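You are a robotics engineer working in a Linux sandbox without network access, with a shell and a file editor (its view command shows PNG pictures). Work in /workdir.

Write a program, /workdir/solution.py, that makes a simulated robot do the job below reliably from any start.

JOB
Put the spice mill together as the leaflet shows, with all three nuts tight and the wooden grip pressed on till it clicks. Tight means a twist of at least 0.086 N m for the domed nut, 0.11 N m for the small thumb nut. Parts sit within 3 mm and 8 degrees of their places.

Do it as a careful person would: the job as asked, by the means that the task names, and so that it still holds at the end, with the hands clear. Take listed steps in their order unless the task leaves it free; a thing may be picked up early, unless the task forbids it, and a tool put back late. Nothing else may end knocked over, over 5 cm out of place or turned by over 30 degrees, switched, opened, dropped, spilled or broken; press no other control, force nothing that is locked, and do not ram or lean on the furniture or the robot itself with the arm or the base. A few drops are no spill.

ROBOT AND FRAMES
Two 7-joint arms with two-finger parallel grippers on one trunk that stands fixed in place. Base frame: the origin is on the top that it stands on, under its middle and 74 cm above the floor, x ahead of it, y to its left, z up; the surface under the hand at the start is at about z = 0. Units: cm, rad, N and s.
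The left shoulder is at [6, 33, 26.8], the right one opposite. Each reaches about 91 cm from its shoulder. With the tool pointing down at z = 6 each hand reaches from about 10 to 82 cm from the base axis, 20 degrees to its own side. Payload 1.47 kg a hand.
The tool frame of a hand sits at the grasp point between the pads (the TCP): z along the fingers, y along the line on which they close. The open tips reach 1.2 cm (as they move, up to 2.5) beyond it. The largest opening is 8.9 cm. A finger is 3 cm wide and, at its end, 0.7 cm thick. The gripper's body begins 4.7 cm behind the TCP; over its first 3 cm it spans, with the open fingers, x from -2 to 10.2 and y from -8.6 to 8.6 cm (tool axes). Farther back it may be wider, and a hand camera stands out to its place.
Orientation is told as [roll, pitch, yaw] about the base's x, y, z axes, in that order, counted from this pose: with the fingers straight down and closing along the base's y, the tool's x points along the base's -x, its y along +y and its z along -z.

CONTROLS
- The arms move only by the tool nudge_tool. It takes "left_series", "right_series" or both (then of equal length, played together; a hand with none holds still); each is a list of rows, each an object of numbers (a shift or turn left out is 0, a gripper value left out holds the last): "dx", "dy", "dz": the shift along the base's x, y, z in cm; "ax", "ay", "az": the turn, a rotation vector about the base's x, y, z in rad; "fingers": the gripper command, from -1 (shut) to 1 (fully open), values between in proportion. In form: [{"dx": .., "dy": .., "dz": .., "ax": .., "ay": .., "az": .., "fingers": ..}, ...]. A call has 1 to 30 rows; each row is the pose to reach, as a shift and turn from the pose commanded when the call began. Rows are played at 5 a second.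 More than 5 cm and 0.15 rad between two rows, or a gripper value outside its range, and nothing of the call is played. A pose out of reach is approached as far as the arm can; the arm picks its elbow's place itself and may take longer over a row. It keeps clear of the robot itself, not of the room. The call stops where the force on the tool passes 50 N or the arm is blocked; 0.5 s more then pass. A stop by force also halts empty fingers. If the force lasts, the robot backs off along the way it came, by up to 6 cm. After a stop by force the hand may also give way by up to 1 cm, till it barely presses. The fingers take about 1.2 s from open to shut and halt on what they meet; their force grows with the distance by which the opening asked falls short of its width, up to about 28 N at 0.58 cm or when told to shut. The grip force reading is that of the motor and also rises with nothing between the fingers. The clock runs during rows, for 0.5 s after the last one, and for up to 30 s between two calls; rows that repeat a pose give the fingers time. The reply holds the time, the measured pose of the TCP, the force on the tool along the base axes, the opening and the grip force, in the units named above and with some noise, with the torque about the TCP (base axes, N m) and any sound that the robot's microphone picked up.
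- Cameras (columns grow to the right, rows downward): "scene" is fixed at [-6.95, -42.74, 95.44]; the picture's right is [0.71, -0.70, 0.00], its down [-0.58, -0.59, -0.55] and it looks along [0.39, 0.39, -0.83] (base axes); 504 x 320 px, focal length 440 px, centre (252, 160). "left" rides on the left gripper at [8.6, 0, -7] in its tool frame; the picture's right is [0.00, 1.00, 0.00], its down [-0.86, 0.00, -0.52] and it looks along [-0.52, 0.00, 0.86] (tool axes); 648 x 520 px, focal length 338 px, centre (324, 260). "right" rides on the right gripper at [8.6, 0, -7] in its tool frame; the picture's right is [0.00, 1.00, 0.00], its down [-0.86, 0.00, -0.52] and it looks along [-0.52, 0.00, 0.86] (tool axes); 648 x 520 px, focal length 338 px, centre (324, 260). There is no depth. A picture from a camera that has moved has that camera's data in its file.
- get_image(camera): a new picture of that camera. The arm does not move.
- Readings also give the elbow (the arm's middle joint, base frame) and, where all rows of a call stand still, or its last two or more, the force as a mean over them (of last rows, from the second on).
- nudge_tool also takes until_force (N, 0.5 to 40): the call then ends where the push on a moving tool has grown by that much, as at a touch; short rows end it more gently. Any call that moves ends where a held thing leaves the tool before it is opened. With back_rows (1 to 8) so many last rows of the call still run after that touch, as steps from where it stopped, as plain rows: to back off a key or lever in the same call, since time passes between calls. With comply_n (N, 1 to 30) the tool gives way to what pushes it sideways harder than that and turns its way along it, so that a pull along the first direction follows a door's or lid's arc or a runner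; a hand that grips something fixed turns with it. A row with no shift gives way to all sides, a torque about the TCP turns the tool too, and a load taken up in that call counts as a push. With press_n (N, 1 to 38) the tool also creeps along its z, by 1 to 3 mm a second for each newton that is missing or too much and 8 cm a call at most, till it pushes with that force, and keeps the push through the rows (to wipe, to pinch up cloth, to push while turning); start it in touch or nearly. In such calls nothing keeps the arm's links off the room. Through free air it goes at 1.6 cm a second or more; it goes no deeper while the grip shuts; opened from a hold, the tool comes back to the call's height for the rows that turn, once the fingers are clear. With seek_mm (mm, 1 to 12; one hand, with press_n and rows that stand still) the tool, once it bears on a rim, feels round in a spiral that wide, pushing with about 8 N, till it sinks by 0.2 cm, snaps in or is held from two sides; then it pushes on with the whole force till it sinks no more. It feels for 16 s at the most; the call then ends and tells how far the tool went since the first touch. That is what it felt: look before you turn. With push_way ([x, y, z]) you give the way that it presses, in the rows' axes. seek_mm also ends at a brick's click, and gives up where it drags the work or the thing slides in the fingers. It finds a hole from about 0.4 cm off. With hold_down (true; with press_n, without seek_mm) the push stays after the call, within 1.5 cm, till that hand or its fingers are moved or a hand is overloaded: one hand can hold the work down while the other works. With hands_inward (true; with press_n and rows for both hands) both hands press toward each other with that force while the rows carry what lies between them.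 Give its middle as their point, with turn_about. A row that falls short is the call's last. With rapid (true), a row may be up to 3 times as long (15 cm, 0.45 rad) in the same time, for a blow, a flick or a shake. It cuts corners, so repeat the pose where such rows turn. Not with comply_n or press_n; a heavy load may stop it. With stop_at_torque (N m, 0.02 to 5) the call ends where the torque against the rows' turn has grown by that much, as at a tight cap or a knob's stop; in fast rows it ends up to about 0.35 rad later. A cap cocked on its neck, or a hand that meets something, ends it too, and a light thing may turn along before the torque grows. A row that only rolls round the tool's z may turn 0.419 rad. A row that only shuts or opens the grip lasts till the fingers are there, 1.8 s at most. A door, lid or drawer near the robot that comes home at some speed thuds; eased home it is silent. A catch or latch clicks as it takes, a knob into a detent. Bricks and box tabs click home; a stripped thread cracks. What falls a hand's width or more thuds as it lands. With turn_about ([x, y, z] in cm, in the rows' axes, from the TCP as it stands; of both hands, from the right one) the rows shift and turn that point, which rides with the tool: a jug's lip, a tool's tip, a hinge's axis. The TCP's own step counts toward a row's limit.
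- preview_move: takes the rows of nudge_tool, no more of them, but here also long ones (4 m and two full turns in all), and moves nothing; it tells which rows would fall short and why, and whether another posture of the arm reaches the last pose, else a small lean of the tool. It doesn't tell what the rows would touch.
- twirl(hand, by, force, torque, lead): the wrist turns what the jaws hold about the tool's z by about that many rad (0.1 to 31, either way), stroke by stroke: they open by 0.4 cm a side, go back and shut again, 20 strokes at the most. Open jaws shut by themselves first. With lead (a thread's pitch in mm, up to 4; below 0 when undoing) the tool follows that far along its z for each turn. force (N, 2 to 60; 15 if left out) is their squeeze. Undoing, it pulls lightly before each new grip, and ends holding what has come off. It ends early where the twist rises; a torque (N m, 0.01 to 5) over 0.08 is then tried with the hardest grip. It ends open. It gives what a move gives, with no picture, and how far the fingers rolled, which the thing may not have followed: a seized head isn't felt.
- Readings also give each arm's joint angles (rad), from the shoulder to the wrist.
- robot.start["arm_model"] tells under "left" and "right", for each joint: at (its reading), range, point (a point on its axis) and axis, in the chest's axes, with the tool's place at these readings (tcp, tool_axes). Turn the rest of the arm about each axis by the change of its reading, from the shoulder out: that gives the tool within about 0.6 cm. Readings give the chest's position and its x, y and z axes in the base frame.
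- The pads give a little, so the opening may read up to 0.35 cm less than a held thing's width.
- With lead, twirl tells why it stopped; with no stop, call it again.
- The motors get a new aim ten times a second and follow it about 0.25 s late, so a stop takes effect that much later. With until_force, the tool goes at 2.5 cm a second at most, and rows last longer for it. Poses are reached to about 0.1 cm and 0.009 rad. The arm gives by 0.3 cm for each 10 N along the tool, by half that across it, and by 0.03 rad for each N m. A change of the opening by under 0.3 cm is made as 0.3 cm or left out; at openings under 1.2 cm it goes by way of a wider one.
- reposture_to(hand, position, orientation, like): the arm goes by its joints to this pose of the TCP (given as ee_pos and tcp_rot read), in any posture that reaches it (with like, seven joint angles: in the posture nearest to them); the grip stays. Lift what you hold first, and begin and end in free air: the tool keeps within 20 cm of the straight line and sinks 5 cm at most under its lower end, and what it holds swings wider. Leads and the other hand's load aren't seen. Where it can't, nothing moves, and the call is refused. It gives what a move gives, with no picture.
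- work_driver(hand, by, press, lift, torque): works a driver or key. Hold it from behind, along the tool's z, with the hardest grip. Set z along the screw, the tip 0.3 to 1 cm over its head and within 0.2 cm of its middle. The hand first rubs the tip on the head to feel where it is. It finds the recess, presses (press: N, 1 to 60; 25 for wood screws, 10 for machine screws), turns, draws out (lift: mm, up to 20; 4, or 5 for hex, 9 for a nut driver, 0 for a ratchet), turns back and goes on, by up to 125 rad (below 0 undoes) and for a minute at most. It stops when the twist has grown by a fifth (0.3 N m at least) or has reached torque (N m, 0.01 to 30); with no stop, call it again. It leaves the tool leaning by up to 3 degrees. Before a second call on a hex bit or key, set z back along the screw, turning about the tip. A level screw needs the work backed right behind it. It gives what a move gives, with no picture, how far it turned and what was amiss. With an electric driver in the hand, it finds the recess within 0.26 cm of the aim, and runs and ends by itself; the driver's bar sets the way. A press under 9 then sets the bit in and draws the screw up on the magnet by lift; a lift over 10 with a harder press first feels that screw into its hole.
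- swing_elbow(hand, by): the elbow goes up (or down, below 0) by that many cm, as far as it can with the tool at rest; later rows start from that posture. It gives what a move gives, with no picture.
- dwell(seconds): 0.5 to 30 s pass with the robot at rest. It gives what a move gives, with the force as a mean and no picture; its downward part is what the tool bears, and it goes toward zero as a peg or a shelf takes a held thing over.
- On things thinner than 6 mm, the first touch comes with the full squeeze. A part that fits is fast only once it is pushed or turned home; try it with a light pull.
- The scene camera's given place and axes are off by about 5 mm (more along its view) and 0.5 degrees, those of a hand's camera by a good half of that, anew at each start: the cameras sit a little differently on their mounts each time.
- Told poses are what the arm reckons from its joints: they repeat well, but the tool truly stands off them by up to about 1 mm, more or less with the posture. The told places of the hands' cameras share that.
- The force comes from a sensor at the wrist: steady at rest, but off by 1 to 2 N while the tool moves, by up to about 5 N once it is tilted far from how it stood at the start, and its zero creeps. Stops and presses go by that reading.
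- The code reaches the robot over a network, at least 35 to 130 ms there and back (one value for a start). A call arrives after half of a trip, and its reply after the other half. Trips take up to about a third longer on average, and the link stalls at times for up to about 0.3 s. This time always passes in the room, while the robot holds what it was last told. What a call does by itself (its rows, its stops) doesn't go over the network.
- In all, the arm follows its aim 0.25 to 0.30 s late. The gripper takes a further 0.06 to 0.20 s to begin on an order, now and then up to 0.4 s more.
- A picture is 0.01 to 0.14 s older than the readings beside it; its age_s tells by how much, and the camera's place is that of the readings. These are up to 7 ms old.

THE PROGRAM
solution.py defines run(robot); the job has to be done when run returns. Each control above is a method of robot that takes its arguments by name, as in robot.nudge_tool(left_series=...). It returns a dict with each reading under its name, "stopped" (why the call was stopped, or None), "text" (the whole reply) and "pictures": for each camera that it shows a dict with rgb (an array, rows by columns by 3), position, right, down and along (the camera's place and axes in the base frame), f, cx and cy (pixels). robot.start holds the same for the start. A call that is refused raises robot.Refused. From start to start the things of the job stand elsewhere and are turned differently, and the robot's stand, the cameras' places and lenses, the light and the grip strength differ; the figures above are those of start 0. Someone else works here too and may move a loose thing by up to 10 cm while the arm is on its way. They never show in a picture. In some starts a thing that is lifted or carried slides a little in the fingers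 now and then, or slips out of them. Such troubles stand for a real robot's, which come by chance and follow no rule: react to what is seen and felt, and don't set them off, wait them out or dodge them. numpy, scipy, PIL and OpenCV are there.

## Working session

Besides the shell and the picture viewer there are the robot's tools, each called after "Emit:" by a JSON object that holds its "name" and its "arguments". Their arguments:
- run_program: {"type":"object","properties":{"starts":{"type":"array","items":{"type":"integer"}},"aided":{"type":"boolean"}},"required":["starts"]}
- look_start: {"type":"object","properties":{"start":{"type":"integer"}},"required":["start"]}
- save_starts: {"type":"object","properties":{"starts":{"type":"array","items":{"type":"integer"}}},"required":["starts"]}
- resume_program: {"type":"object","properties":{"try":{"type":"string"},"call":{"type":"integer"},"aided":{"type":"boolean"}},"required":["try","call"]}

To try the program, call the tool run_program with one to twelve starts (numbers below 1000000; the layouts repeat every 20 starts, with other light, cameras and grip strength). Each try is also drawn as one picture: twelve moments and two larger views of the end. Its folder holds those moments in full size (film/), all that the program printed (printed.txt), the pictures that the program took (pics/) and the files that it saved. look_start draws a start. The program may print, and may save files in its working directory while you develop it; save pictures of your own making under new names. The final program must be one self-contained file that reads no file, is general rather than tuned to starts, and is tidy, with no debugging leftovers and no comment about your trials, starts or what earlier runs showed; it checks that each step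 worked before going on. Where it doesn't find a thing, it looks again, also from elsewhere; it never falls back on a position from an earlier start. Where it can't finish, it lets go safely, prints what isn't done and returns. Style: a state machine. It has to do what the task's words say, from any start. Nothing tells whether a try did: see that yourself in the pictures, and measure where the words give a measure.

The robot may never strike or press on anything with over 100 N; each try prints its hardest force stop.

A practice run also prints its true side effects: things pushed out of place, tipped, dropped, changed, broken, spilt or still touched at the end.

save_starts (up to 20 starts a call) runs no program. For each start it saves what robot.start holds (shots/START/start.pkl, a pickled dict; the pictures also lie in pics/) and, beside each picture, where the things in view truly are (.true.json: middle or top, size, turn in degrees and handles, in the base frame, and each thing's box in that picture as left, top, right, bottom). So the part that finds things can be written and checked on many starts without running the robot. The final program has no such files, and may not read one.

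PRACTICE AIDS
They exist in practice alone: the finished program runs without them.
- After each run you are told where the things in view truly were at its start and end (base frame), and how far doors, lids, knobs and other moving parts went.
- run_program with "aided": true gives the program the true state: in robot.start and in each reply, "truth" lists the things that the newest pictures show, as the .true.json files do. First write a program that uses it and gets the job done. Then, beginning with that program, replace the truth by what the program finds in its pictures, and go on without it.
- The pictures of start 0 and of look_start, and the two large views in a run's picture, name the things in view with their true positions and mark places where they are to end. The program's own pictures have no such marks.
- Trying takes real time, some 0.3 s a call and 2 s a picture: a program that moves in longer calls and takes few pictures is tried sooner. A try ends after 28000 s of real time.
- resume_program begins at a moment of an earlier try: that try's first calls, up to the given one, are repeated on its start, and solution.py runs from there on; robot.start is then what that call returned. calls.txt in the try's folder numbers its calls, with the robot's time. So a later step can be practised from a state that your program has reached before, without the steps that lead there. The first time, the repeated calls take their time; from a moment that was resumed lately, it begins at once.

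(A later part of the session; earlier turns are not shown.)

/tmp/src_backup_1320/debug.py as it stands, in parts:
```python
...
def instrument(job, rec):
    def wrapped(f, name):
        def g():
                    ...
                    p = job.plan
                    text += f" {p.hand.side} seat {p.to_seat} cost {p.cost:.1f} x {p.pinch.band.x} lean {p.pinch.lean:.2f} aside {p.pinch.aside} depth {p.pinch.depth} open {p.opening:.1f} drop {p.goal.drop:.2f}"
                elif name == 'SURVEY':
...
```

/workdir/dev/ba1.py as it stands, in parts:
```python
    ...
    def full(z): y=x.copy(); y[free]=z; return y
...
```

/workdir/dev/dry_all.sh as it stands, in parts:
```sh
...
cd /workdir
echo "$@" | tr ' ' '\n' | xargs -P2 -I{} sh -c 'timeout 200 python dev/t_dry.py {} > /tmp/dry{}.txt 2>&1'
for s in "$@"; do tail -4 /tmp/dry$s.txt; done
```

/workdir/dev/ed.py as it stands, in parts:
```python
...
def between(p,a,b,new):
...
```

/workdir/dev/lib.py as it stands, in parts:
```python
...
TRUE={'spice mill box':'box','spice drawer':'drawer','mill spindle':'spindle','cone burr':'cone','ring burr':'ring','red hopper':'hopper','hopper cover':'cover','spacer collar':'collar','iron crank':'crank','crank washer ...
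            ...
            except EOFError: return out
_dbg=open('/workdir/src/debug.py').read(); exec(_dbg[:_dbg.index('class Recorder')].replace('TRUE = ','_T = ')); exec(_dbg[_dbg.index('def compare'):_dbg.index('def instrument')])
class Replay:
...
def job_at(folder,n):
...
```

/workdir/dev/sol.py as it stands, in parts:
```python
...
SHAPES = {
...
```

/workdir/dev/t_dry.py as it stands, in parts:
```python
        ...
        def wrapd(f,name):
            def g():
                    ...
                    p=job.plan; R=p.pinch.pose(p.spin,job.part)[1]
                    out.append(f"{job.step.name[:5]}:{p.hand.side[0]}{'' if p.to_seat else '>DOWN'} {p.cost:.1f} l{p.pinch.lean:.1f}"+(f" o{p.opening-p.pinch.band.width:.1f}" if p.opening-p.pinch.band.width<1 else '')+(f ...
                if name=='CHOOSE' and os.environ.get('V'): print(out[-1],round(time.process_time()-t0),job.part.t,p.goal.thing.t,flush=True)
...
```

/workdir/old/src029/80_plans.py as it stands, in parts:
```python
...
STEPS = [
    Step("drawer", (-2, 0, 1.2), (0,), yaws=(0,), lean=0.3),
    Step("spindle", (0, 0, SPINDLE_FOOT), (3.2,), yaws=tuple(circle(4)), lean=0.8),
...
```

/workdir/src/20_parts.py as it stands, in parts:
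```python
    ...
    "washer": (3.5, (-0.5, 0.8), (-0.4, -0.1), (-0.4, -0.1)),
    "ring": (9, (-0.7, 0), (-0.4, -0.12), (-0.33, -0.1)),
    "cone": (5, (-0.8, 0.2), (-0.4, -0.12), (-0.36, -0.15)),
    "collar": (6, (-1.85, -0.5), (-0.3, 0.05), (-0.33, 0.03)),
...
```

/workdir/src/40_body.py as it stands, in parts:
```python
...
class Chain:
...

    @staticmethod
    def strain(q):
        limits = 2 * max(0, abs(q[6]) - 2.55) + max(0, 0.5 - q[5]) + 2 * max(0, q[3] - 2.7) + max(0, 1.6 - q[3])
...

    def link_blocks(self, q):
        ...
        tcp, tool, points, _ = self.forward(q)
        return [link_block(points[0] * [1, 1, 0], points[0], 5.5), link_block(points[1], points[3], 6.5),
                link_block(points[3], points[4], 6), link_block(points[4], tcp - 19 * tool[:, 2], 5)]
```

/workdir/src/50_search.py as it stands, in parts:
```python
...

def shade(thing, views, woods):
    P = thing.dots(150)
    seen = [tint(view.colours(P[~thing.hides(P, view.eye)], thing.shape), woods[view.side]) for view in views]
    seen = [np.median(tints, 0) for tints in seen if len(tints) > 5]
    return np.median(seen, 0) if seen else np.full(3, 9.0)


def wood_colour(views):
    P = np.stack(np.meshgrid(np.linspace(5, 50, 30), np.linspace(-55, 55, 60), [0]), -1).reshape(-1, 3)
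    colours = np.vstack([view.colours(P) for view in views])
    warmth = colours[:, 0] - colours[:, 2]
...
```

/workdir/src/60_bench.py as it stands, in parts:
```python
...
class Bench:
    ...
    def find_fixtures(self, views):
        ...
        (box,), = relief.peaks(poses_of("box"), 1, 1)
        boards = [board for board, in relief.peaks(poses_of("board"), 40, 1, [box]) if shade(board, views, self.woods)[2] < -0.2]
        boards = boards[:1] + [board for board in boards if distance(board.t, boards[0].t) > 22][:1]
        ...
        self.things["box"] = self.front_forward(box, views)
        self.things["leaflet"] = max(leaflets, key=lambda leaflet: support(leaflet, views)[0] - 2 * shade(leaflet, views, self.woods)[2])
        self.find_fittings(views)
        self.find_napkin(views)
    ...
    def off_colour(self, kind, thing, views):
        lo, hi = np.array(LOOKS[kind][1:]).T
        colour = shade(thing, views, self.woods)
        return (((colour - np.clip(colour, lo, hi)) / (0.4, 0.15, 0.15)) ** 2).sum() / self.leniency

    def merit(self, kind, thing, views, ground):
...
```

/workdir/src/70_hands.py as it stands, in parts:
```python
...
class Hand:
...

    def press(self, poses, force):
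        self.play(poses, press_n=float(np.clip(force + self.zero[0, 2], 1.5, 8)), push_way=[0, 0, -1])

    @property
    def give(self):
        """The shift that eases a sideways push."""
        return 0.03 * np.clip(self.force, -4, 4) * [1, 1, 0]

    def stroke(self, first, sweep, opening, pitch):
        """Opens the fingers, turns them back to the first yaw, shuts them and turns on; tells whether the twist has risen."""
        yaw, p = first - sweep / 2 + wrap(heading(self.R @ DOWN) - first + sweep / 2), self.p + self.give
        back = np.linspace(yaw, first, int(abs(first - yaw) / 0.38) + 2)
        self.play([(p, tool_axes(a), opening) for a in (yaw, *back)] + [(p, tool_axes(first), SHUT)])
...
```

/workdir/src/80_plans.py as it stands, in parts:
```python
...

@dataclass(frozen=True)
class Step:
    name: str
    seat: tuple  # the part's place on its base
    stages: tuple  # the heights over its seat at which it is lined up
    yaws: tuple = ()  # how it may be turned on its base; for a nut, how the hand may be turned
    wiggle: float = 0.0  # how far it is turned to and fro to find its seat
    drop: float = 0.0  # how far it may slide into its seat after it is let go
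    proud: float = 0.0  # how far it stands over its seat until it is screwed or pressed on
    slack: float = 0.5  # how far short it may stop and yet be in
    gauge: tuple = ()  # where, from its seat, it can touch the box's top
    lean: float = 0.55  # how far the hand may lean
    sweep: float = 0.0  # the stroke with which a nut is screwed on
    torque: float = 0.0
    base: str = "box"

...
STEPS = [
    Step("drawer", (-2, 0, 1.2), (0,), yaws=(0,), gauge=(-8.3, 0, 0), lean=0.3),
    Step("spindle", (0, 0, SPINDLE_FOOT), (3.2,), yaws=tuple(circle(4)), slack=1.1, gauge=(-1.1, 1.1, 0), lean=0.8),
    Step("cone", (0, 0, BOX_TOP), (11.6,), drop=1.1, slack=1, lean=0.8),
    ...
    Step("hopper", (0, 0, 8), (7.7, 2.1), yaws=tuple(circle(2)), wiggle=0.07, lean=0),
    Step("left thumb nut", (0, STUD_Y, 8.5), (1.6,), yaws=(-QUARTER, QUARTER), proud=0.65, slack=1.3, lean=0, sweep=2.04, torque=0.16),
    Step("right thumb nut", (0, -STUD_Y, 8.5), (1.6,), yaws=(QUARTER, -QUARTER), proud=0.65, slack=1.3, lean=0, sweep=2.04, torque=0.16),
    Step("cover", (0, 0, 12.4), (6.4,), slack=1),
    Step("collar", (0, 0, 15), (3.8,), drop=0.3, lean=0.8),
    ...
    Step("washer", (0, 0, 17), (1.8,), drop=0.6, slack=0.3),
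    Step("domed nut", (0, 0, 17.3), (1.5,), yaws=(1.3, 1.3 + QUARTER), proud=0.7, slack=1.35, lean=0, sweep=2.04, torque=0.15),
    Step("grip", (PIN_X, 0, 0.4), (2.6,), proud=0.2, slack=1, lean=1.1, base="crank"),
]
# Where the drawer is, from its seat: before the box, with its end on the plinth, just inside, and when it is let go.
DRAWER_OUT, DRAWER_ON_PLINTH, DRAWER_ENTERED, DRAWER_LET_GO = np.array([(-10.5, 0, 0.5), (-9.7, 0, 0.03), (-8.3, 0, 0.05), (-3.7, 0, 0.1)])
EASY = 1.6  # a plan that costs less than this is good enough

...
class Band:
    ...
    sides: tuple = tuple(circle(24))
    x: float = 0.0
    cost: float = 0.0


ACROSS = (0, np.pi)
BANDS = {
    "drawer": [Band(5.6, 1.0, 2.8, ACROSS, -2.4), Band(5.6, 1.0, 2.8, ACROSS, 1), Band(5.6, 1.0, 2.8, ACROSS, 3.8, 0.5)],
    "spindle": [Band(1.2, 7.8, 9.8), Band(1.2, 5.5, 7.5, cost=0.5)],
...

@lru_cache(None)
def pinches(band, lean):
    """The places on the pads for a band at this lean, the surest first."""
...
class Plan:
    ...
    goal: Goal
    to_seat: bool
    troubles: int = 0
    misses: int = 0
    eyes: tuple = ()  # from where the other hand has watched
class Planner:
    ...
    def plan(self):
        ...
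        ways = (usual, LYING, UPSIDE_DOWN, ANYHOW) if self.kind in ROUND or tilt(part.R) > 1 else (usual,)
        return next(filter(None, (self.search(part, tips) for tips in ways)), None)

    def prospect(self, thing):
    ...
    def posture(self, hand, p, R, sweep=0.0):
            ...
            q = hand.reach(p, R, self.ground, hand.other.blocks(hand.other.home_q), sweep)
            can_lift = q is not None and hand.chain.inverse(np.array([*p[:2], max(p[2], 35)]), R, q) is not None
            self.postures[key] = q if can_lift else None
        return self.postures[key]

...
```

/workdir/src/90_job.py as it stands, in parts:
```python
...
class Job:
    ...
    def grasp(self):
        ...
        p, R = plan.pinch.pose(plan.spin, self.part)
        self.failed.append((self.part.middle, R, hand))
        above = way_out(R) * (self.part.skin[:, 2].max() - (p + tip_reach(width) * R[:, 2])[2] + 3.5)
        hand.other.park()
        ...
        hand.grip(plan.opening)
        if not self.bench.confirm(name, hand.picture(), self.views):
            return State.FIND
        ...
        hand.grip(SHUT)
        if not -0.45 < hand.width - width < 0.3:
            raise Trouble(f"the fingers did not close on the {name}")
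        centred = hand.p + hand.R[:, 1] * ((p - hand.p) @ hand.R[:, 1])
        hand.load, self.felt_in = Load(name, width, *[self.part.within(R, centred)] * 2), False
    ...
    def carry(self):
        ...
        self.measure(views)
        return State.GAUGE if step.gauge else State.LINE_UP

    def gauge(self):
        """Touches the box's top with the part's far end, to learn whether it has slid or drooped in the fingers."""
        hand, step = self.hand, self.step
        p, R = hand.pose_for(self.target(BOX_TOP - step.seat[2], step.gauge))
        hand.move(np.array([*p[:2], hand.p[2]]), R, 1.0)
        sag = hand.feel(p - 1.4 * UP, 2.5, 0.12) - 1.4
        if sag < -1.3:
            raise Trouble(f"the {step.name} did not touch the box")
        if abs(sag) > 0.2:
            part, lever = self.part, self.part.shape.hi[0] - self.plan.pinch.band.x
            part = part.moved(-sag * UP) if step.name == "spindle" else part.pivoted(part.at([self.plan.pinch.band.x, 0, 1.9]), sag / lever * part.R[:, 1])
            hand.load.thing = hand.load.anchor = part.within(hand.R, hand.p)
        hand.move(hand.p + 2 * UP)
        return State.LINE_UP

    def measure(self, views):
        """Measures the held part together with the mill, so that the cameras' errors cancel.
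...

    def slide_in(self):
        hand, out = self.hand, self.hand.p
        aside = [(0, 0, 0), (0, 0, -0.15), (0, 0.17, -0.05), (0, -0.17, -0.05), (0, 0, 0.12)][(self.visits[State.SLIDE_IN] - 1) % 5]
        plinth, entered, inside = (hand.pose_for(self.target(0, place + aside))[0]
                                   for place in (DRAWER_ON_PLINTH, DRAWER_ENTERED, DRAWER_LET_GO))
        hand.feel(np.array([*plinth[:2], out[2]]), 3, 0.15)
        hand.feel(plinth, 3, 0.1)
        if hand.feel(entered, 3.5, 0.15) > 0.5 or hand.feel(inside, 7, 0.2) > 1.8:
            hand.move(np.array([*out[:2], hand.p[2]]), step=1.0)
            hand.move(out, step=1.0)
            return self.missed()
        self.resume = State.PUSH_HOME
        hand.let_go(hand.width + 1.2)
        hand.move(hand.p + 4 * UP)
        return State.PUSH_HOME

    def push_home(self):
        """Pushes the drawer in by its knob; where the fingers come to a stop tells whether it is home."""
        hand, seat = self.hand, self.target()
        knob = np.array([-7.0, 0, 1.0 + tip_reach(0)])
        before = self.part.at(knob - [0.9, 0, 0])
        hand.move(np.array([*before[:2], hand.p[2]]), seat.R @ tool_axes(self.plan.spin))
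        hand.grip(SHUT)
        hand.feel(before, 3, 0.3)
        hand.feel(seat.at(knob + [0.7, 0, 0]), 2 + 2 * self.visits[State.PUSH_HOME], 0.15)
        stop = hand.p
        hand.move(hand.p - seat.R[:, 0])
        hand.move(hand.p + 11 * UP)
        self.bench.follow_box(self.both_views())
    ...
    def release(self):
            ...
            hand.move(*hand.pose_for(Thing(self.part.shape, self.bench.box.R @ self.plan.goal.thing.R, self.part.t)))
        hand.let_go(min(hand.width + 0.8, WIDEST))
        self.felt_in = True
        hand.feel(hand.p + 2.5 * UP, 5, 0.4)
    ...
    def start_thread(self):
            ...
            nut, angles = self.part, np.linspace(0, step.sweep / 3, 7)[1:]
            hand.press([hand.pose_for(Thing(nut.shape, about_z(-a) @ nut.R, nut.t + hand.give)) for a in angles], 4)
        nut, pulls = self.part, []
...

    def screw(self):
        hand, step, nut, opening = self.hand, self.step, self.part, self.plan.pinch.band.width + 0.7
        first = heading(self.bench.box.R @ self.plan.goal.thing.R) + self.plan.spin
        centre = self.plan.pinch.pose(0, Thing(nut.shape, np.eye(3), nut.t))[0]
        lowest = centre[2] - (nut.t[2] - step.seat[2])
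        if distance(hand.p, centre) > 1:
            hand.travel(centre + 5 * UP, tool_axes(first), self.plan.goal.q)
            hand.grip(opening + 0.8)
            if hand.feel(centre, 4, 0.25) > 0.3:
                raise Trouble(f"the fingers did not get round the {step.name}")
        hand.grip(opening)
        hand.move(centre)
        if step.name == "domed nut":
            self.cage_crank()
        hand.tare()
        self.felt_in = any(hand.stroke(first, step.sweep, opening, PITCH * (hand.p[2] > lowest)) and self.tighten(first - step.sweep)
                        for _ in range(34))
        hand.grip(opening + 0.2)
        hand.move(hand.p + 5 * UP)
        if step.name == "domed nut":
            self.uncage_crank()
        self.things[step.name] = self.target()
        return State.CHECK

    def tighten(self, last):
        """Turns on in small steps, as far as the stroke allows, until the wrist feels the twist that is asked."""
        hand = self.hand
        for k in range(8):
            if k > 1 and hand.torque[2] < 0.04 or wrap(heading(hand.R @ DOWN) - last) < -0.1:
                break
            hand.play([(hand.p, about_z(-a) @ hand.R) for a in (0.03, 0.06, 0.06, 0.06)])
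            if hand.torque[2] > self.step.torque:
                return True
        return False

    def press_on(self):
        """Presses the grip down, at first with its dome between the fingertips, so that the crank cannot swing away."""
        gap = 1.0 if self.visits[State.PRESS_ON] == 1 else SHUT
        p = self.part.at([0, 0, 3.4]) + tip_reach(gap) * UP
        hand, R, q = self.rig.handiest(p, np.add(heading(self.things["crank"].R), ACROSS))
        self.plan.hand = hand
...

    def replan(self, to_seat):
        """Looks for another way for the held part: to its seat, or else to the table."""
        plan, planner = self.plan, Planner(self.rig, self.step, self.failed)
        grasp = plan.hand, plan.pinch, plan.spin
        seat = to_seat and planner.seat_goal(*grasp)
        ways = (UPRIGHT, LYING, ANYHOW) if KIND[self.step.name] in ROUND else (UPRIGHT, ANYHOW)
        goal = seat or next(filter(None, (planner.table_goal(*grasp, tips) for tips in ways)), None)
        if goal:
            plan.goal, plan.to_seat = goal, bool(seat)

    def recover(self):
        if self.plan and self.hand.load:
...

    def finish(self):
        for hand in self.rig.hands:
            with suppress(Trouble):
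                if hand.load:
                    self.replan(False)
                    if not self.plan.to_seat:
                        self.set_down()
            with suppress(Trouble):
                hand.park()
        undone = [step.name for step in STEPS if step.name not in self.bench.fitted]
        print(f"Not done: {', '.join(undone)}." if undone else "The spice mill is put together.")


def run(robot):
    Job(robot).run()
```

```bash
cd /workdir && export OMP_NUM_THREADS=1 OPENBLAS_NUM_THREADS=1 && sed -n 240,274p src/10_shapes.py && python - <<'E'
import sys; sys.path.insert(0,'dev'); from ed import *
# colour: bright metal mirrors the table
between('50_search.py','def shade(','def wood_colour','''def shade(thing, views, woods):
    """The thing's usual tint, and its greyest: the sides of bright metal mirror the table."""
    P = thing.dots(150)
    seen = [tint(view.colours(P[~thing.hides(P, view.eye)], thing.shape), woods[view.side]) for view in views]
    seen = [np.percentile(tints, [50, 10], 0) for tints in seen if len(tints) > 5]
    usual, least = np.median(seen, 0) if seen else np.full((2, 3), 9.0)
    return usual, np.r_[usual[0], least[1:]]


''')
sub('60_bench.py',[
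('shade(board, views, self.woods)[2] < -0.2]','shade(board, views, self.woods)[0][2] < -0.2]'),
('''        self.things["leaflet"] = max(leaflets, key=lambda leaflet: support(leaflet, views)[0] - 2 * shade(leaflet, views, self.woods)[2])
''','''        self.things["leaflet"] = max(leaflets, key=lambda sheet: support(sheet, views)[0] - 2 * shade(sheet, views, self.woods)[0][2])
'''),
('''        colour = shade(thing, views, self.woods)
        return (((colour - np.clip(colour, lo, hi)) / (0.4, 0.15, 0.15)) ** 2).sum() / self.leniency
''','''        usual, greyest = shade(thing, views, self.woods)
        return ((np.maximum(np.maximum(lo - usual, greyest - hi), 0) / (0.4, 0.15, 0.15)) ** 2).sum() / self.leniency
'''),
])
sub('20_parts.py',[('"cone": (5, (-0.8, 0.2)','"cone": (5, (-0.95, 0.2)'),('"ring": (9, (-0.7, 0)','"ring": (9, (-0.85, 0)')])
sub('80_plans.py',[
('''    gauge: tuple = ()  # where, from its seat, it can touch the box's top
''',''),
('''    torque: float = 0.0
''','''    torque: float = 0.0  # the least twist at which it is tight
'''),
('yaws=(0,), gauge=(-8.3, 0, 0), lean=0.3)','yaws=(0,), lean=0.3)'),
('slack=1.1, gauge=(-1.1, 1.1, 0), lean=0.8)','slack=1.1, lean=0.8)'),
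('''    Step("left thumb nut", (0, STUD_Y, 8.5), (1.6,), yaws=(-QUARTER, QUARTER), proud=0.65, slack=1.3, lean=0, sweep=2.04, torque=0.16),
    Step("right thumb nut", (0, -STUD_Y, 8.5), (1.6,), yaws=(QUARTER, -QUARTER), proud=0.65, slack=1.3, lean=0, sweep=2.04, torque=0.16),
''','''    Step("right thumb nut", (0, -STUD_Y, 8.5), (1.6,), yaws=(QUARTER, -QUARTER), proud=0.65, slack=1.3, lean=0, sweep=2.04, torque=0.11),
    Step("left thumb nut", (0, STUD_Y, 8.5), (1.6,), yaws=(-QUARTER, QUARTER), proud=0.65, slack=1.3, lean=0, sweep=2.04, torque=0.11),
'''),
('sweep=2.04, torque=0.15)','sweep=2.04, torque=0.086)'),
('''# Where the drawer is, from its seat: before the box, with its end on the plinth, just inside, and when it is let go.
DRAWER_OUT, DRAWER_ON_PLINTH, DRAWER_ENTERED, DRAWER_LET_GO = np.array([(-10.5, 0, 0.5), (-9.7, 0, 0.03), (-8.3, 0, 0.05), (-3.7, 0, 0.1)])
''','''# Where the drawer is, from its seat: before the box, just inside, and when it is let go.
DRAWER_OUT, DRAWER_ENTERED, DRAWER_LET_GO = np.array([(-10.5, 0, 0.5), (-8.3, 0, 0.05), (-3.7, 0, 0.1)])
'''),
('[Band(5.6, 1.0, 2.8, ACROSS, -2.4), Band(5.6, 1.0, 2.8, ACROSS, 1), Band(5.6, 1.0, 2.8, ACROSS, 3.8, 0.5)]',
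 '[Band(5.6, 0.5, 2.3, ACROSS, -2.4), Band(5.6, 0.5, 2.3, ACROSS, 1), Band(5.6, 0.5, 2.3, ACROSS, 3.8, 0.5)]'),
('''    to_seat: bool
''','''    to_seat: bool
    origin: Goal = None  # where the part was taken
'''),
('''            can_lift = q is not None and hand.chain.inverse(np.array([*p[:2], max(p[2], 35)]), R, q) is not None
            self.postures[key] = q if can_lift else None
''','''            self.postures[key] = q if q is not None and hand.chain.can_lift(p, R, q) else None
'''),
])
sub('40_body.py',[('''    @staticmethod
    def strain(q):''','''    def can_lift(self, p, R, q):
        """Whether the tool can rise straight from a pose without folding the elbow to its stop."""
        lifted = (self.inverse(p + rise * UP, R, q) for rise in (max(35 - p[2], 0), *(0, 5, 10) * bool(q[3] > 2.6)))
        return all(posture is not None and posture[3] < 2.98 for posture in lifted)

    @staticmethod
    def strain(q):''')])
sub('70_hands.py',[
('''    def press(self, poses, force):
        self.play(poses, press_n=float(np.clip(force + self.zero[0, 2], 1.5, 8)), push_way=[0, 0, -1])

    @property
    def give(self):
        """The shift that eases a sideways push."""
        return 0.03 * np.clip(self.force, -4, 4) * [1, 1, 0]
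''','''    def press(self, poses, force, way=-UP):
        self.play(poses, press_n=float(np.clip(force - self.zero[0] @ way, 1.5, 8)), push_way=[float(x) for x in way])

    def give(self, way=UP, most=4):
        """The shift that eases a push from the side of a way."""
        return 0.03 * np.clip(self.force - way * (self.force @ way), -most, most)
'''),
('self.p + self.give\n','self.p + self.give()\n'),
])
between('90_job.py','    def gauge(self):','    def measure(self','''    def gauge(self):
        """Touches the box's top with the spindle's foot, to learn whether it has slid in the fingers."""
        hand = self.hand
        p, R = hand.pose_for(self.target(BOX_TOP - SPINDLE_FOOT, (-1.1, 1.1, 0)))
        hand.move(np.array([*p[:2], hand.p[2]]), R, 1.0)
        sag = hand.feel(p - 1.4 * UP, 2.5, 0.12) - 1.4
        if sag < -1.3:
            raise Trouble("the spindle did not touch the box")
        if abs(sag) > 0.2:
            hand.load.thing = hand.load.anchor = self.part.moved(-sag * UP).within(hand.R, hand.p)
        hand.move(hand.p + 2 * UP)
        return State.LINE_UP

''')
between('90_job.py','    def slide_in(self):','    def push_home(self','''    def slide_in(self):
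        """Sets the drawer against the box over its opening, and wipes it down from side to side until it goes in."""
        hand, out, (way, side, _) = self.hand, self.hand.p, self.bench.box.R.T

        def still_to(place):
            return (hand.pose_for(self.target(0, place))[0] - hand.p) @ way

        entered, top = hand.pose_for(self.target(0, DRAWER_ENTERED))[0], 0.4 + 0.45 * (self.plan.misses % 2)
        hand.move(np.array([*out[:2], entered[2] + top]))
        hand.feel(entered + top * UP, 3, 0.15)
        for level in np.arange(top - 0.22, -0.5, -0.22):
            if still_to(DRAWER_ENTERED) > 0.5:
                middle = entered - still_to(DRAWER_ENTERED) * way + level * UP
                hand.press([(middle + 0.3 * np.sin(a) * side, hand.R) for a in (*circle(8), 0)], 2, way)
        for _ in range(7):
            if still_to(DRAWER_ENTERED) < 0.5 and still_to(DRAWER_LET_GO) > 0.3:
                hand.feel(hand.p + min(still_to(DRAWER_LET_GO), 1.3) * way + hand.give(way, 8), 5, 0.2)
        self.bench.follow_box(self.both_views())
        if still_to(DRAWER_LET_GO) > 1.8:
            hand.move(hand.p - way * ((hand.p - out) @ way), step=1.0)
            hand.move(out, step=1.0)
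            return self.missed()
        self.resume = State.PUSH_HOME
        hand.let_go(hand.width + 1.2)
        hand.move(hand.p + 4 * UP)
        return State.PUSH_HOME

''')
between('90_job.py','    def screw(self):','    def press_on(self','''    def screw(self):
        hand, step, nut, opening = self.hand, self.step, self.part, self.plan.pinch.band.width + 0.7
        first = heading(self.bench.box.R @ self.plan.goal.thing.R) + self.plan.spin
        centre = self.plan.pinch.pose(0, Thing(nut.shape, np.eye(3), nut.t))[0]
        lowest = centre[2] - (nut.t[2] - step.seat[2])
        if distance(hand.p, centre) > 1:
            R = tool_axes(first - step.sweep / 2)
            hand.travel(centre + 5 * UP, R, self.plan.goal.q)
            hand.grip(opening + 0.8)
            hand.tare()
            if hand.feel(centre, 4, 0.25) > 0.3:
                raise Trouble(f"the fingers did not get round the {step.name}")
        hand.grip(opening)
        if step.name == "domed nut":
            self.cage_crank()
        margins, self.felt_in = iter((0.06, 0.05, 0.04, 0.03)), False
        for _ in range(34):
            if hand.stroke(first, step.sweep, opening, PITCH * (hand.p[2] > lowest)):
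                self.felt_in = self.tighten(first - step.sweep, step.torque + next(margins, 0.025))
                if self.felt_in:
                    break
        hand.grip(opening + 0.2)
        hand.move(hand.p + 5 * UP)
        if step.name == "domed nut":
            self.uncage_crank()
        self.things[step.name] = self.target()
        return State.CHECK

    def tighten(self, last, torque):
        """Turns on in small steps, as far as the stroke allows, until the wrist feels this twist."""
        hand = self.hand
        for k in range(8):
            if k > 1 and hand.torque[2] < 0.04 or wrap(heading(hand.R @ DOWN) - last) < -0.1:
                break
            hand.play([(hand.p, about_z(-a) @ hand.R) for a in (0.03, 0.06, 0.06, 0.06)])
            if hand.torque[2] > torque:
                return True
        return False

''')
between('90_job.py','    def replan(self, to_seat):','    def recover(self','''    def replan(self, to_seat):
        """Looks for another way for the held part: to its seat, or else to the table, or else back to where it was taken."""
        plan, planner = self.plan, Planner(self.rig, self.step, self.failed)
        grasp = plan.hand, plan.pinch, plan.spin
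        seat = to_seat and planner.seat_goal(*grasp)
        ways = (UPRIGHT, LYING, ANYHOW) if KIND[self.step.name] in ROUND else (UPRIGHT, ANYHOW)
        spots = (planner.table_goal(*grasp, tips) for tips in ways if plan.troubles < 5)
        plan.goal, plan.to_seat = seat or next(filter(None, spots), plan.origin), bool(seat)

''')
between('90_job.py','    def finish(self):','        undone =','''    def finish(self):
        if self.plan and self.hand.load:
            with suppress(Trouble):
                self.replan(False)
                self.set_down()
        for hand in self.rig.hands:
            if hand.load:
                with suppress(Trouble):
                    hand.feel(hand.p * [1, 1, 0], 3, 0.3)
            with suppress(Trouble):
                if hand.p[2] < 28:
                    hand.let_go(min(hand.width + 1.2, WIDEST))
                hand.park()
''')
sub('90_job.py',[
('State.GAUGE if step.gauge else','State.GAUGE if step.name == "spindle" else'),
('nut.t + hand.give))','nut.t + hand.give()))'),
('''        self.failed.append((self.part.middle, R, hand))
        above =''','''        seen_twice = any(distance(place, self.part.middle) < 0.4 for place, *_ in self.failed)
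        self.failed.append((self.part.middle, R, hand))
        above ='''),
('if not self.bench.confirm(name, hand.picture(), self.views):','if not self.bench.confirm(name, hand.picture(), self.views) and not seen_twice:'),
('''        centred = hand.p''','''        plan.origin, centred = Goal(0, self.part, plan.q), hand.p'''),
('''        hand.let_go(min(hand.width + 0.8, WIDEST))
        self.felt_in = True''','''        if self.step.name == "hopper":  # its bearing then holds the spindle upright against the crank's weight
            hand.move(hand.p + 0.2 * self.bench.box.R[:, 1])
        hand.let_go(min(hand.width + 0.8, WIDEST))
        self.felt_in = True'''),
])
E
grep -n "def pivoted" -A4 src/10_shapes.py
```

```text
    def dots(self, count):
        return self.at(self.shape.skin[::len(self.shape.skin) // count + 1])

    def at(self, P):
        return np.asarray(P) @ self.R.T + self.t

    def own(self, P):
        return (P - self.t) @ self.R

    def moved(self, shift=(0, 0, 0), R=np.eye(3)):
        """The thing turned about its middle and shifted."""
        return Thing(self.shape, R @ self.R, self.middle + shift - R @ self.R @ self.shape.middle)

    def pivoted(self, point, swivel):
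        """The thing turned about a point."""
        return self.within(np.eye(3), point).placed(turn(swivel), point)

    def placed(self, R, t):
        """The thing, so far given in a frame that stands at R and t, in the base frame."""
        return Thing(self.shape, R @ self.R, R @ self.t + t)

    def within(self, R, t):
        return Thing(self.shape, R.T @ self.R, (self.t - t) @ R)

    def hides(self, P, eye):
        Q = self.own(P)
        ray = unit(self.own(eye) - Q)
        enter, leave = crossing(Q, ray, self.shape.lo, self.shape.hi)
        near = np.maximum(enter, 0.15) < np.minimum(leave, distance(eye, P[0]))
        if near.any():
            reach = np.linspace(np.maximum(enter[near], 0.15), leave[near], 22, axis=1)[:, 1:-1]
            near[near] = self.shape.inside(Q[near, None] + ray[near, None] * reach[..., None]).any(1)
        return near


253:    def pivoted(self, point, swivel):
254-        """The thing turned about a point."""
255-        return self.within(np.eye(3), point).placed(turn(swivel), point)
256-
257-    def placed(self, R, t):
```

```bash
cd /workdir && export OMP_NUM_THREADS=1 OPENBLAS_NUM_THREADS=1 && python - <<'E'
import sys; sys.path.insert(0,'dev'); from ed import *
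between('10_shapes.py','    def pivoted(self','    def placed(self','')
sub('90_job.py',[('''        hand.grip(opening)
        if step.name == "domed nut":''','''        hand.grip(opening)
        hand.move(centre)
        if step.name == "domed nut":''')])
E
ls /tmp/bench*.pkl | wc -l; ls runs | grep -c "02[23]_"; cd dev; cat > t_x.py <<'E'
from lib import *
job=job_at('031_start49',130); B=job.bench
for ns in ([133,135],[191,193],[250,252]):
    B.things['cone']=Thing(SHAPES['cone'],np.eye(3),np.array([19.,1.05,0]))
    vs=[view_at(job,n) for n in ns]
    print(B.locate('cone',vs), shade(B.things['cone'],vs,B.woods),B.off_colour('cone',B.things['cone'],vs))
job=job_at('031_start45',300); B=job.bench; job.next_part(); print(job.step.name,B.fitted,[(n,B.things[n].t) for n in NAMES['thumb nut']])
rng=np.random.default_rng(0); name=min(NAMES['thumb nut'],key=lambda n:distance(B.things[n].t,np.array([10,-24,0]))); job.step=[s for s in STEPS if s.name==name][0]
for k in range(14):
    tl=[0,np.pi,1.19,1.19,1.19][k%5]; a=rng.uniform(0,6.28); xy=np.array([10.5,-23.5])+rng.uniform(-2,2,2)
    B.things[name]=resting(SHAPES['thumb nut'],about_z(a)@about_y(tl),0).moved([*xy,0]); t0=time.time()
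    p=Planner(job.rig,job.step,[]).plan()
    print(xy,round(tl,2),round(a,1),p and (p.hand.side,round(p.cost,1),round(p.pinch.lean,2),p.q[3].round(2)),round(time.time()-t0),flush=True)
E
timeout 550 python t_x.py
```

```text
20
18
True (array([-0.89,  0.04,  0.04]), array([-0.89, -0.25, -0.35])) 0.0
True (array([-0.84,  0.07,  0.04]), array([-0.84, -0.22, -0.36])) 0.0
True (array([-0.85,  0.06,  0.01]), array([-0.85, -0.22, -0.35])) 0.0
right thumb nut ['drawer', 'spindle', 'cone', 'ring', 'hopper'] [('left thumb nut', array([  9.23, -22.81,  -0.01])), ('right thumb nut', array([ 17.74, -33.72,   0.59]))]
[  9.58 -25.34] 0 4.0 None 4
[ 11.75 -21.85] 3.14 0.1 ('right', np.float64(4.8), np.float64(2.55), np.float64(2.92)) 5
[ 11.42 -23.33] 1.19 3.8 ('right', np.float64(2.6), np.float64(-1.77), np.float64(2.94)) 5
[ 11.76 -25.49] 1.19 5.9 None 2
[  8.63 -22.58] 1.19 5.4 None 2
[ 11.95 -23.33] 0 1.1 ('right', np.float64(1.3), np.float64(-0.59), np.float64(2.94)) 4
[ 10.19 -25.39] 3.14 1.9 None 7
[ 11.18 -22.91] 1.19 0.8 ('right', np.float64(2.1), np.float64(-0.39), np.float64(2.75)) 1
[ 10.03 -21.51] 1.19 3.9 ('right', np.float64(2.3), np.float64(-1.77), np.float64(2.98)) 3
[ 11.24 -22.9 ] 1.19 6.2 ('right', np.float64(2.2), np.float64(-0.2), np.float64(2.75)) 1
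[ 10.06 -24.96] 0 4.3 None 4
[ 10.6  -24.26] 3.14 4.5 None 5
[ 12.06 -21.76] 1.19 3.1 ('right', np.float64(2.6), np.float64(1.77), np.float64(2.94)) 4
[ 10.79 -24.21] 1.19 2.2 None 2
```

```bash
cd /workdir/dev && export OMP_NUM_THREADS=1 OPENBLAS_NUM_THREADS=1 && cat > t_x.py <<'E'
from lib import *
for s in range(20):
    tr=survey_data(s)[1]
    print(s,[(t['name'][:11],np.round(t['centre'][:2],1).tolist(),t['tilt']) for t in tr if t['name'] in TRUE and min(distance(np.array(t['centre'][:2]),np.array([6,y])) for y in (33,-33))<16])
job=job_at('031_start45',300); B=job.bench; job.next_part(); h=job.right; g=B.ground('left thumb nut')
print(h.chain.limits, h.chain.points)
for xy in ([9.58,-25.34],[10.6,-24.26],[9.2,-22.8]):
  print(xy)
  for lean in (-1.1,-0.8,-0.59,-0.3,0.3,0.59,0.8,1.1):
    out=[]
    for yaw in circle(24):
        R=tool_axes(yaw,lean); p=np.array([*xy,1.5])-1.9*R[:,2]; qs=list(h.chain.postures(p,R))
        fit=[q for q in qs if h.fits(q,g,[])]; lift=[q for q in fit if h.chain.can_lift(p,R,q)]
        out.append('L' if lift else 'f' if fit else 'q' if qs else '.')
    print('  ',lean,''.join(out))
E
timeout 550 python t_x.py
```

```text
0 []
1 [('small thumb', [8.1, -20.8], 0)]
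2 []
3 [('small thumb', [21.2, -29.8], 0)]
4 []
5 [('small thumb', [9.3, -22.9], 0), ('small thumb', [16.9, -33.7], 67)]
6 []
7 [('small thumb', [11.8, -23.1], 0)]
8 [('small thumb', [13.7, -22.0], 0), ('small thumb', [16.0, -27.2], 0)]
9 [('small thumb', [16.6, -26.1], 0)]
10 [('small thumb', [16.0, -22.4], 0), ('small thumb', [20.2, -37.8], 0)]
11 [('small thumb', [1.4, -21.1], 0)]
12 [('small thumb', [5.0, -20.3], 0), ('small thumb', [15.1, -27.2], 0)]
13 [('small thumb', [17.1, -23.3], 0)]
14 [('small thumb', [14.5, -23.6], 180), ('small thumb', [17.8, -38.4], 0)]
15 []
16 [('small thumb', [20.7, -35.2], 0)]
17 [('small thumb', [7.8, -21.2], 0)]
18 [('small thumb', [11.9, -44.6], 0)]
19 [('small thumb', [8.8, -21.1], 0)]
[[-3.05  3.05]
 [-2.02  2.06]
 [-3.05  3.05]
 [-0.05  3.16]
 [-3.05  3.05]
 [-1.66  3.11]
 [-3.05  3.05]] [[  6.01 -33.    26.79]
 [  6.01 -33.    26.79]
 [  0.05 -52.75  47.6 ]
 [  4.16 -51.05  50.39]
 [ 32.28 -31.39  57.86]
 [ 32.28 -31.39  57.86]
 [ 38.02 -26.41  48.16]]
[9.58, -25.34]
   -1.1 qqq....qqqqqqqqqqqqqqqqq
   -0.8 ..........qqqqqqqqqqqqq.
   -0.59 ............qqqqqqqqqq..
   -0.3 ........................
   0.3 ........................
   0.59 .qqqqqqq................
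   0.8 qqq....qqqq............q
   1.1 qqqq.qqqqqq........qqqqq
[10.6, -24.26]
   -1.1 qq.....qqqqqqqqLLqqqqqqq
   -0.8 .........qqqqqqLLqqqqqq.
   -0.59 ...........qqqqqqfqqfq..
   -0.3 ........................
   0.3 ........................
   0.59 .qqqqqqqq...............
   0.8 qq.q....qqq...........qq
   1.1 qqqq.qqqqqq..........qqq
[9.2, -22.8]
   -1.1 qqq.....qqqqqLLLLqqqqqqq
   -0.8 ..........qqqqLLLqqqqqqq
   -0.59 ............qqffLqqqqqq.
   -0.3 ........................
   0.3 ........................
   0.59 .qqqqqqqqq..............
   0.8 qq.L..qq.qqq...........q
   1.1 qLLLL.qqqqqq........q.qq
```

```bash
cd /workdir/dev && export OMP_NUM_THREADS=1 OPENBLAS_NUM_THREADS=1 && cat > t_x.py <<'E'
from lib import *
job=job_at('031_start45',300); r=job.rig.robot
ns=[n for n in r.T if r.T[n][1]=='get_image' and 300<n<331][-4:]
ims=[]
for n in ns:
    v=view_at(job,n); im=v.rgb[:,:,::-1].copy()
    for rad,col in ((5.5,(0,255,0)),(7.5,(0,255,255))):
        P=np.array([[6+rad*np.cos(a),-33+rad*np.sin(a),0] for a in circle(72)])
        for u in v.project(P):
            if np.abs(u).max()<3000: cv2.circle(im,tuple(np.round(u).astype(int)),1,col,-1)
    ims.append(im)
mont(ims,2,'/workdir/m1.png')
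E
timeout 550 python t_x.py
```

```text
(no output)
```

View /workdir/m1.png

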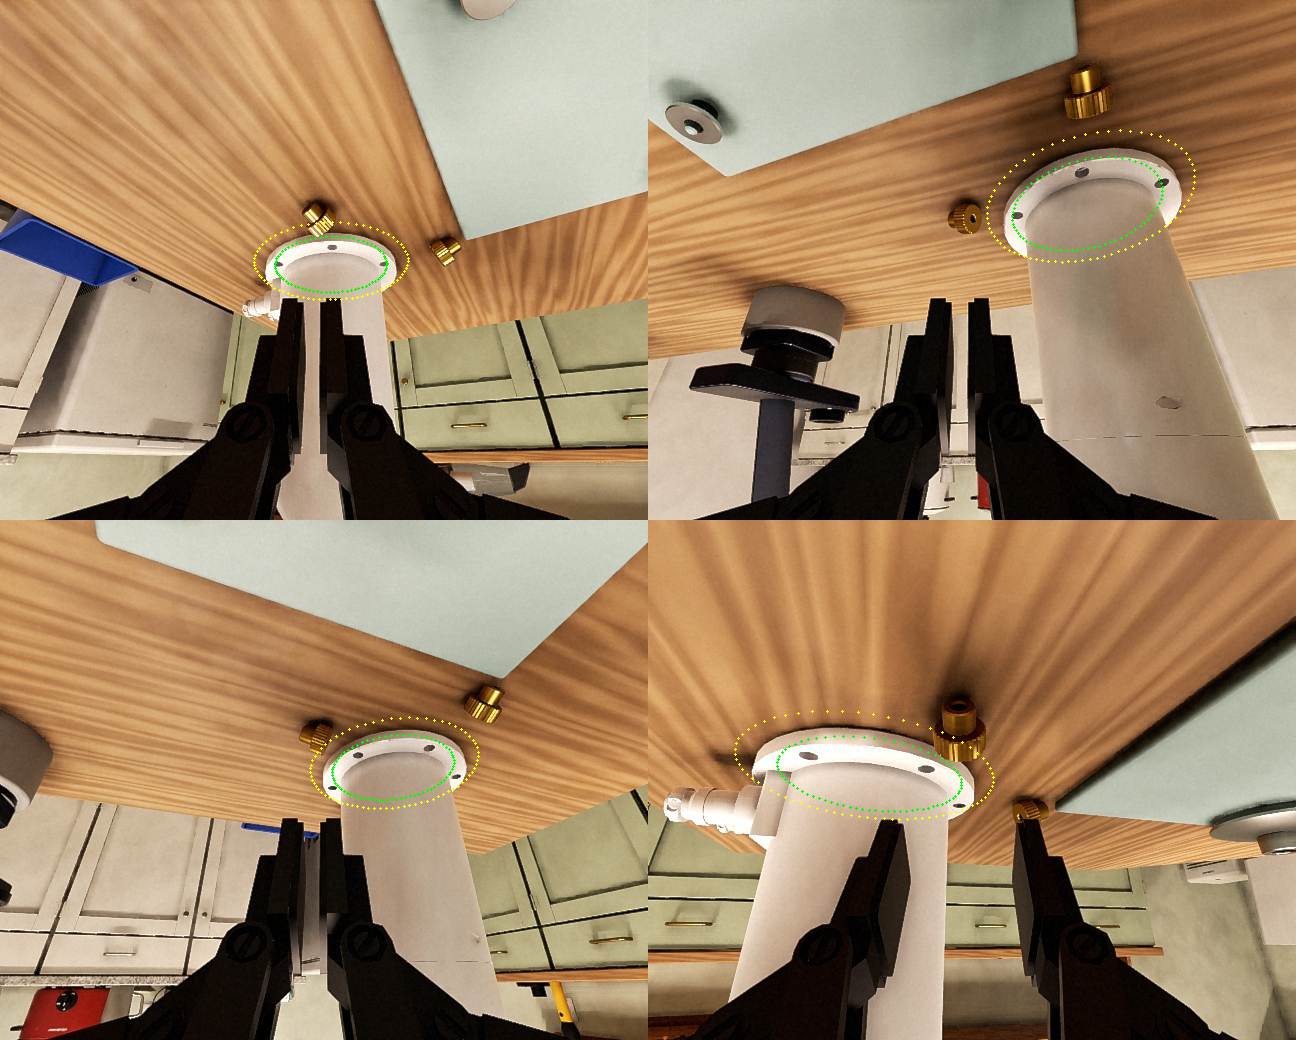

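```bash
cd /workdir && export OMP_NUM_THREADS=1 OPENBLAS_NUM_THREADS=1 && python - <<'E'
import sys; sys.path.insert(0,'dev'); from ed import *
sub('40_body.py',[('points[0], 5.5), link_block','points[0], 4.5), link_block')])
E
cd dev; cat > t_x.py <<'E'
from lib import *
job=job_at('031_start45',300); B=job.bench; job.next_part(); h=job.right; g=B.ground('left thumb nut')
for xy in ([9.58,-25.34],[10.6,-24.26],[9.2,-22.8]):
  print(xy)
  for lean in (-1.1,-0.8,-0.59,0.59,0.8,1.1):
    out=[]
    for yaw in circle(24):
        R=tool_axes(yaw,lean); p=np.array([*xy,1.5])-1.9*R[:,2]; qs=list(h.chain.postures(p,R))
        fit=[q for q in qs if h.fits(q,g,[])]; lift=[q for q in fit if h.chain.can_lift(p,R,q)]
        why='.'
        if qs:
            palm = np.r_[palm_dots(4.0)[::3], finger_dots(2.0)[::15]] @ R.T + p; lb=h.chain.link_blocks(qs[0])
            why='c' if Blocks(lb[:1]).distance(palm).min()<2 else 'u' if Blocks(lb[1:2]).distance(palm).min()<2 else 'q'
        out.append('L' if lift else 'f' if fit else why)
    print('  ',lean,''.join(out))
rng=np.random.default_rng(0); name='left thumb nut'; job.step=[s for s in STEPS if s.name==name][0]
for k in range(14):
    tl=[0,np.pi,1.19,1.19,1.19][k%5]; a=rng.uniform(0,6.28); xy=np.array([10.5,-23.5])+rng.uniform(-2,2,2)
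    B.things[name]=resting(SHAPES['thumb nut'],about_z(a)@about_y(tl),0).moved([*xy,0]); t0=time.time()
    p=Planner(job.rig,job.step,[]).plan()
    print(xy,round(tl,2),round(a,1),p and (p.hand.side,round(p.cost,1),round(p.pinch.lean,2),p.q[3].round(2)),round(time.time()-t0),flush=True)
E
timeout 550 python t_x.py
```

```text
[9.58, -25.34]
   -1.1 ccc....ccccccccLLqqqqccc
   -0.8 ..........ccccccLqqqqcc.
   -0.59 ............ccccccfffc..
   0.59 .ccccccc................
   0.8 ccc....cccc............c
   1.1 cccc.cccccc........ccccc
[10.6, -24.26]
   -1.1 cc.....ccccLLLLLLqqqqqcc
   -0.8 .........cccLLLLLqqqqLc.
   -0.59 ...........ccfffffqqfc..
   0.59 .cccccccc...............
   0.8 cc.L....qcc...........cc
   1.1 LLLL.qqqqqc..........ccc
[9.2, -22.8]
   -1.1 ccc.....ccccLLLLLqqqqqLc
   -0.8 ..........cccLLLLqqqqqcc
   -0.59 ............cfffLqqqqfc.
   0.59 .fcccccccc..............
   0.8 cL.L..qq.qcc...........c
   1.1 LLLLL.qqqqfc........c.cc
[  9.58 -25.34] 0 4.0 None 5
[ 11.75 -21.85] 3.14 0.1 ('right', np.float64(4.8), np.float64(2.55), np.float64(2.92)) 5
[ 11.42 -23.33] 1.19 3.8 ('right', np.float64(2.6), np.float64(-1.77), np.float64(2.94)) 5
[ 11.76 -25.49] 1.19 5.9 ('right', np.float64(2.4), np.float64(-0.2), np.float64(2.82)) 1
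[  8.63 -22.58] 1.19 5.4 None 1
[ 11.95 -23.33] 0 1.1 ('right', np.float64(1.3), np.float64(-0.59), np.float64(2.94)) 4
[ 10.19 -25.39] 3.14 1.9 None 6
[ 11.18 -22.91] 1.19 0.8 ('right', np.float64(2.1), np.float64(-0.39), np.float64(2.75)) 1
[ 10.03 -21.51] 1.19 3.9 ('right', np.float64(2.3), np.float64(-1.77), np.float64(2.98)) 3
[ 11.24 -22.9 ] 1.19 6.2 ('right', np.float64(2.2), np.float64(-0.39), np.float64(2.88)) 1
[ 10.06 -24.96] 0 4.3 ('right', np.float64(3.4), np.float64(0.98), np.float64(2.74)) 4
[ 10.6  -24.26] 3.14 4.5 ('right', np.float64(7.3), np.float64(-2.16), np.float64(2.7)) 5
[ 12.06 -21.76] 1.19 3.1 ('right', np.float64(2.6), np.float64(1.77), np.float64(2.94)) 4
[ 10.79 -24.21] 1.19 2.2 None 1
```

```bash
cd /workdir && export OMP_NUM_THREADS=1 OPENBLAS_NUM_THREADS=1 && python - <<'E'
import sys; sys.path.insert(0,'dev'); from ed import *
sub('80_plans.py',[
('''    x: float = 0.0
    cost: float = 0.0
''','''    x: float = 0.0
    cost: float = 0.0
    play: float = 0.45  # how much narrower the hold may turn out
'''),
('''@lru_cache(None)
def pinches(''','''@dataclass(frozen=True)
class Snatch:
    """A hold on a part just as it lies."""
    band: Band
    offset: np.ndarray
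    R: np.ndarray

    def pose(self, _, thing):
        return thing.middle + self.offset, self.R


@lru_cache(None)
def pinches('''),
('''        return next(filter(None, (self.search(part, tips) for tips in ways)), None)
''','''        return next(filter(None, (self.search(part, tips) for tips in ways)), None) or self.snatch(part)

    def snatch(self, part):
        """A plan that takes a part which offers no proper hold between the fingers anyhow, and moves it to a free place."""
        plans = []
        for hand, yaw, lean in product(self.rig.hands, circle(24), np.arange(-3, 4) * 0.35):
            R = tool_axes(yaw, lean)
            width = round(np.ptp(part.skin @ R[:, 1]), 1)
            p = part.middle - (tip_reach(width) - 0.6) * R[:, 2]
            lift = self.lift_needed(p, R, width) + 0.1
            hold, p = Snatch(Band(width, 0, 0, play=1.2), p + lift * UP - part.middle, R), p + lift * UP
            q = self.posture(hand, p, R) if width < 8 and lift < 1.2 and self.room(p, R, width) else None
            for rank, spot in enumerate(self.spots[hand] * (q is not None)):
                thing = resting(self.shape, part.R, 0).moved(spot)
                end = hold.pose(0, thing)[0]
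                if self.lift_needed(end, R, width) < 0.1 and self.posture(hand, end, R) is not None:
                    retried = sum(angle_between(R, old) < 0.35 for _, old, _ in self.failed)
                    goal, cost = Goal(0, thing, self.posture(hand, end, R)), hand.strain(p, q) + lift + width + 0.2 * rank + retried
                    plans.append(Plan(cost, hand, hold, 0, width + 0.7, q, goal, False))
                    break
        return min(plans, key=lambda plan: plan.cost, default=None)
'''),
])
sub('90_job.py',[
('if not -0.45 < hand.width - width < 0.3:','if not -plan.pinch.band.play < hand.width - width < 0.3:'),
('for tips in ways if plan.troubles < 5)','for tips in ways if plan.troubles < 5 and isinstance(plan.pinch, Pinch))'),
])
sub('debug.py',[('''lean {p.pinch.lean:.2f} aside {p.pinch.aside} depth {p.pinch.depth} open''','''{'lean %.2f aside %s depth %s' % (p.pinch.lean, p.pinch.aside, p.pinch.depth) if isinstance(p.pinch, Pinch) else 'SNATCH'} open''')])
s=open('dev/t_dry.py').read().replace('l{p.pinch.lean:.1f}','l{getattr(p.pinch,\'lean\',99):.1f}'); open('dev/t_dry.py','w').write(s)
E
cd dev; cat > t_x.py <<'E'
from lib import *
job=job_at('031_start45',300); B=job.bench; job.next_part(); h=job.right
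rng=np.random.default_rng(0); name='left thumb nut'; job.step=[s for s in STEPS if s.name==name][0]
for k in range(24):
    tl=[0,np.pi,1.19,1.19,1.19][k%5]; a=rng.uniform(0,6.28); xy=np.array([10.5,-23.5])+rng.uniform(-2,2,2)
    B.things[name]=resting(SHAPES['thumb nut'],about_z(a)@about_y(tl),0).moved([*xy,0]); t0=time.time()
    p=Planner(job.rig,job.step,[]).plan()
    print(xy,round(tl,2),round(a,1),p and (p.hand.side,round(float(p.cost),1),type(p.pinch).__name__,float(p.pinch.band.width),float(p.q[3].round(2))),round(time.time()-t0),flush=True)
E
timeout 550 python t_x.py; cat dry_all.sh
```

```text
[  9.58 -25.34] 0 4.0 ('right', 3.3, 'Snatch', 2.2, 2.95) 7
[ 11.75 -21.85] 3.14 0.1 ('right', 4.8, 'Pinch', 1.3, 2.92) 5
[ 11.42 -23.33] 1.19 3.8 ('right', 2.6, 'Pinch', 2.16, 2.94) 5
[ 11.76 -25.49] 1.19 5.9 ('right', 2.4, 'Pinch', 2.16, 2.82) 1
[  8.63 -22.58] 1.19 5.4 ('right', 3.6, 'Snatch', 2.6, 2.88) 4
[ 11.95 -23.33] 0 1.1 ('right', 1.3, 'Pinch', 2.16, 2.94) 4
[ 10.19 -25.39] 3.14 1.9 ('right', 3.2, 'Snatch', 2.1, 2.94) 8
[ 11.18 -22.91] 1.19 0.8 ('right', 2.1, 'Pinch', 2.16, 2.75) 1
[ 10.03 -21.51] 1.19 3.9 ('right', 2.3, 'Pinch', 2.16, 2.98) 3
[ 11.24 -22.9 ] 1.19 6.2 ('right', 2.2, 'Pinch', 2.16, 2.88) 1
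[ 10.06 -24.96] 0 4.3 ('right', 3.4, 'Pinch', 2.16, 2.74) 4
[ 10.6  -24.26] 3.14 4.5 ('right', 7.3, 'Pinch', 1.3, 2.7) 5
[ 12.06 -21.76] 1.19 3.1 ('right', 2.6, 'Pinch', 2.16, 2.94) 4
[ 10.79 -24.21] 1.19 2.2 ('right', 3.6, 'Snatch', 2.6, 2.9) 3
[  9.85 -23.93] 1.19 3.7 ('right', 3.1, 'Pinch', 2.16, 2.84) 4
[  9.41 -23.01] 0 5.6 ('right', 1.3, 'Pinch', 2.16, 2.97) 4
[ 11.83 -22.35] 3.14 0.5 ('right', 4.7, 'Pinch', 1.3, 2.93) 5
[ 12.01 -25.27] 1.19 1.5 ('right', 2.4, 'Pinch', 2.16, 2.97) 0
[  9.1 -23.7] 1.19 2.1 ('right', 3.6, 'Snatch', 2.6, 2.9) 4
[  9.42 -25.29] 1.19 5.0 ('right', 3.6, 'Snatch', 2.5, 2.95) 4
[  9.29 -25.14] 0 2.5 ('right', 3.2, 'Snatch', 2.1, 2.94) 7
[  9.69 -22.81] 3.14 3.6 ('right', 5.4, 'Pinch', 1.3, 2.67) 4
[ 12.27 -24.04] 1.19 1.3 ('right', 1.7, 'Pinch', 2.16, 2.95) 0
[ 11.02 -21.79] 1.19 0.7 ('right', 2.0, 'Pinch', 2.16, 2.73) 0
export OMP_NUM_THREADS=1 OPENBLAS_NUM_THREADS=1
cd /workdir
echo "$@" | tr ' ' '\n' | xargs -P2 -I{} sh -c 'timeout 200 python dev/t_dry.py {} > /tmp/dry{}.txt 2>&1'
for s in "$@"; do tail -4 /tmp/dry$s.txt; done
```

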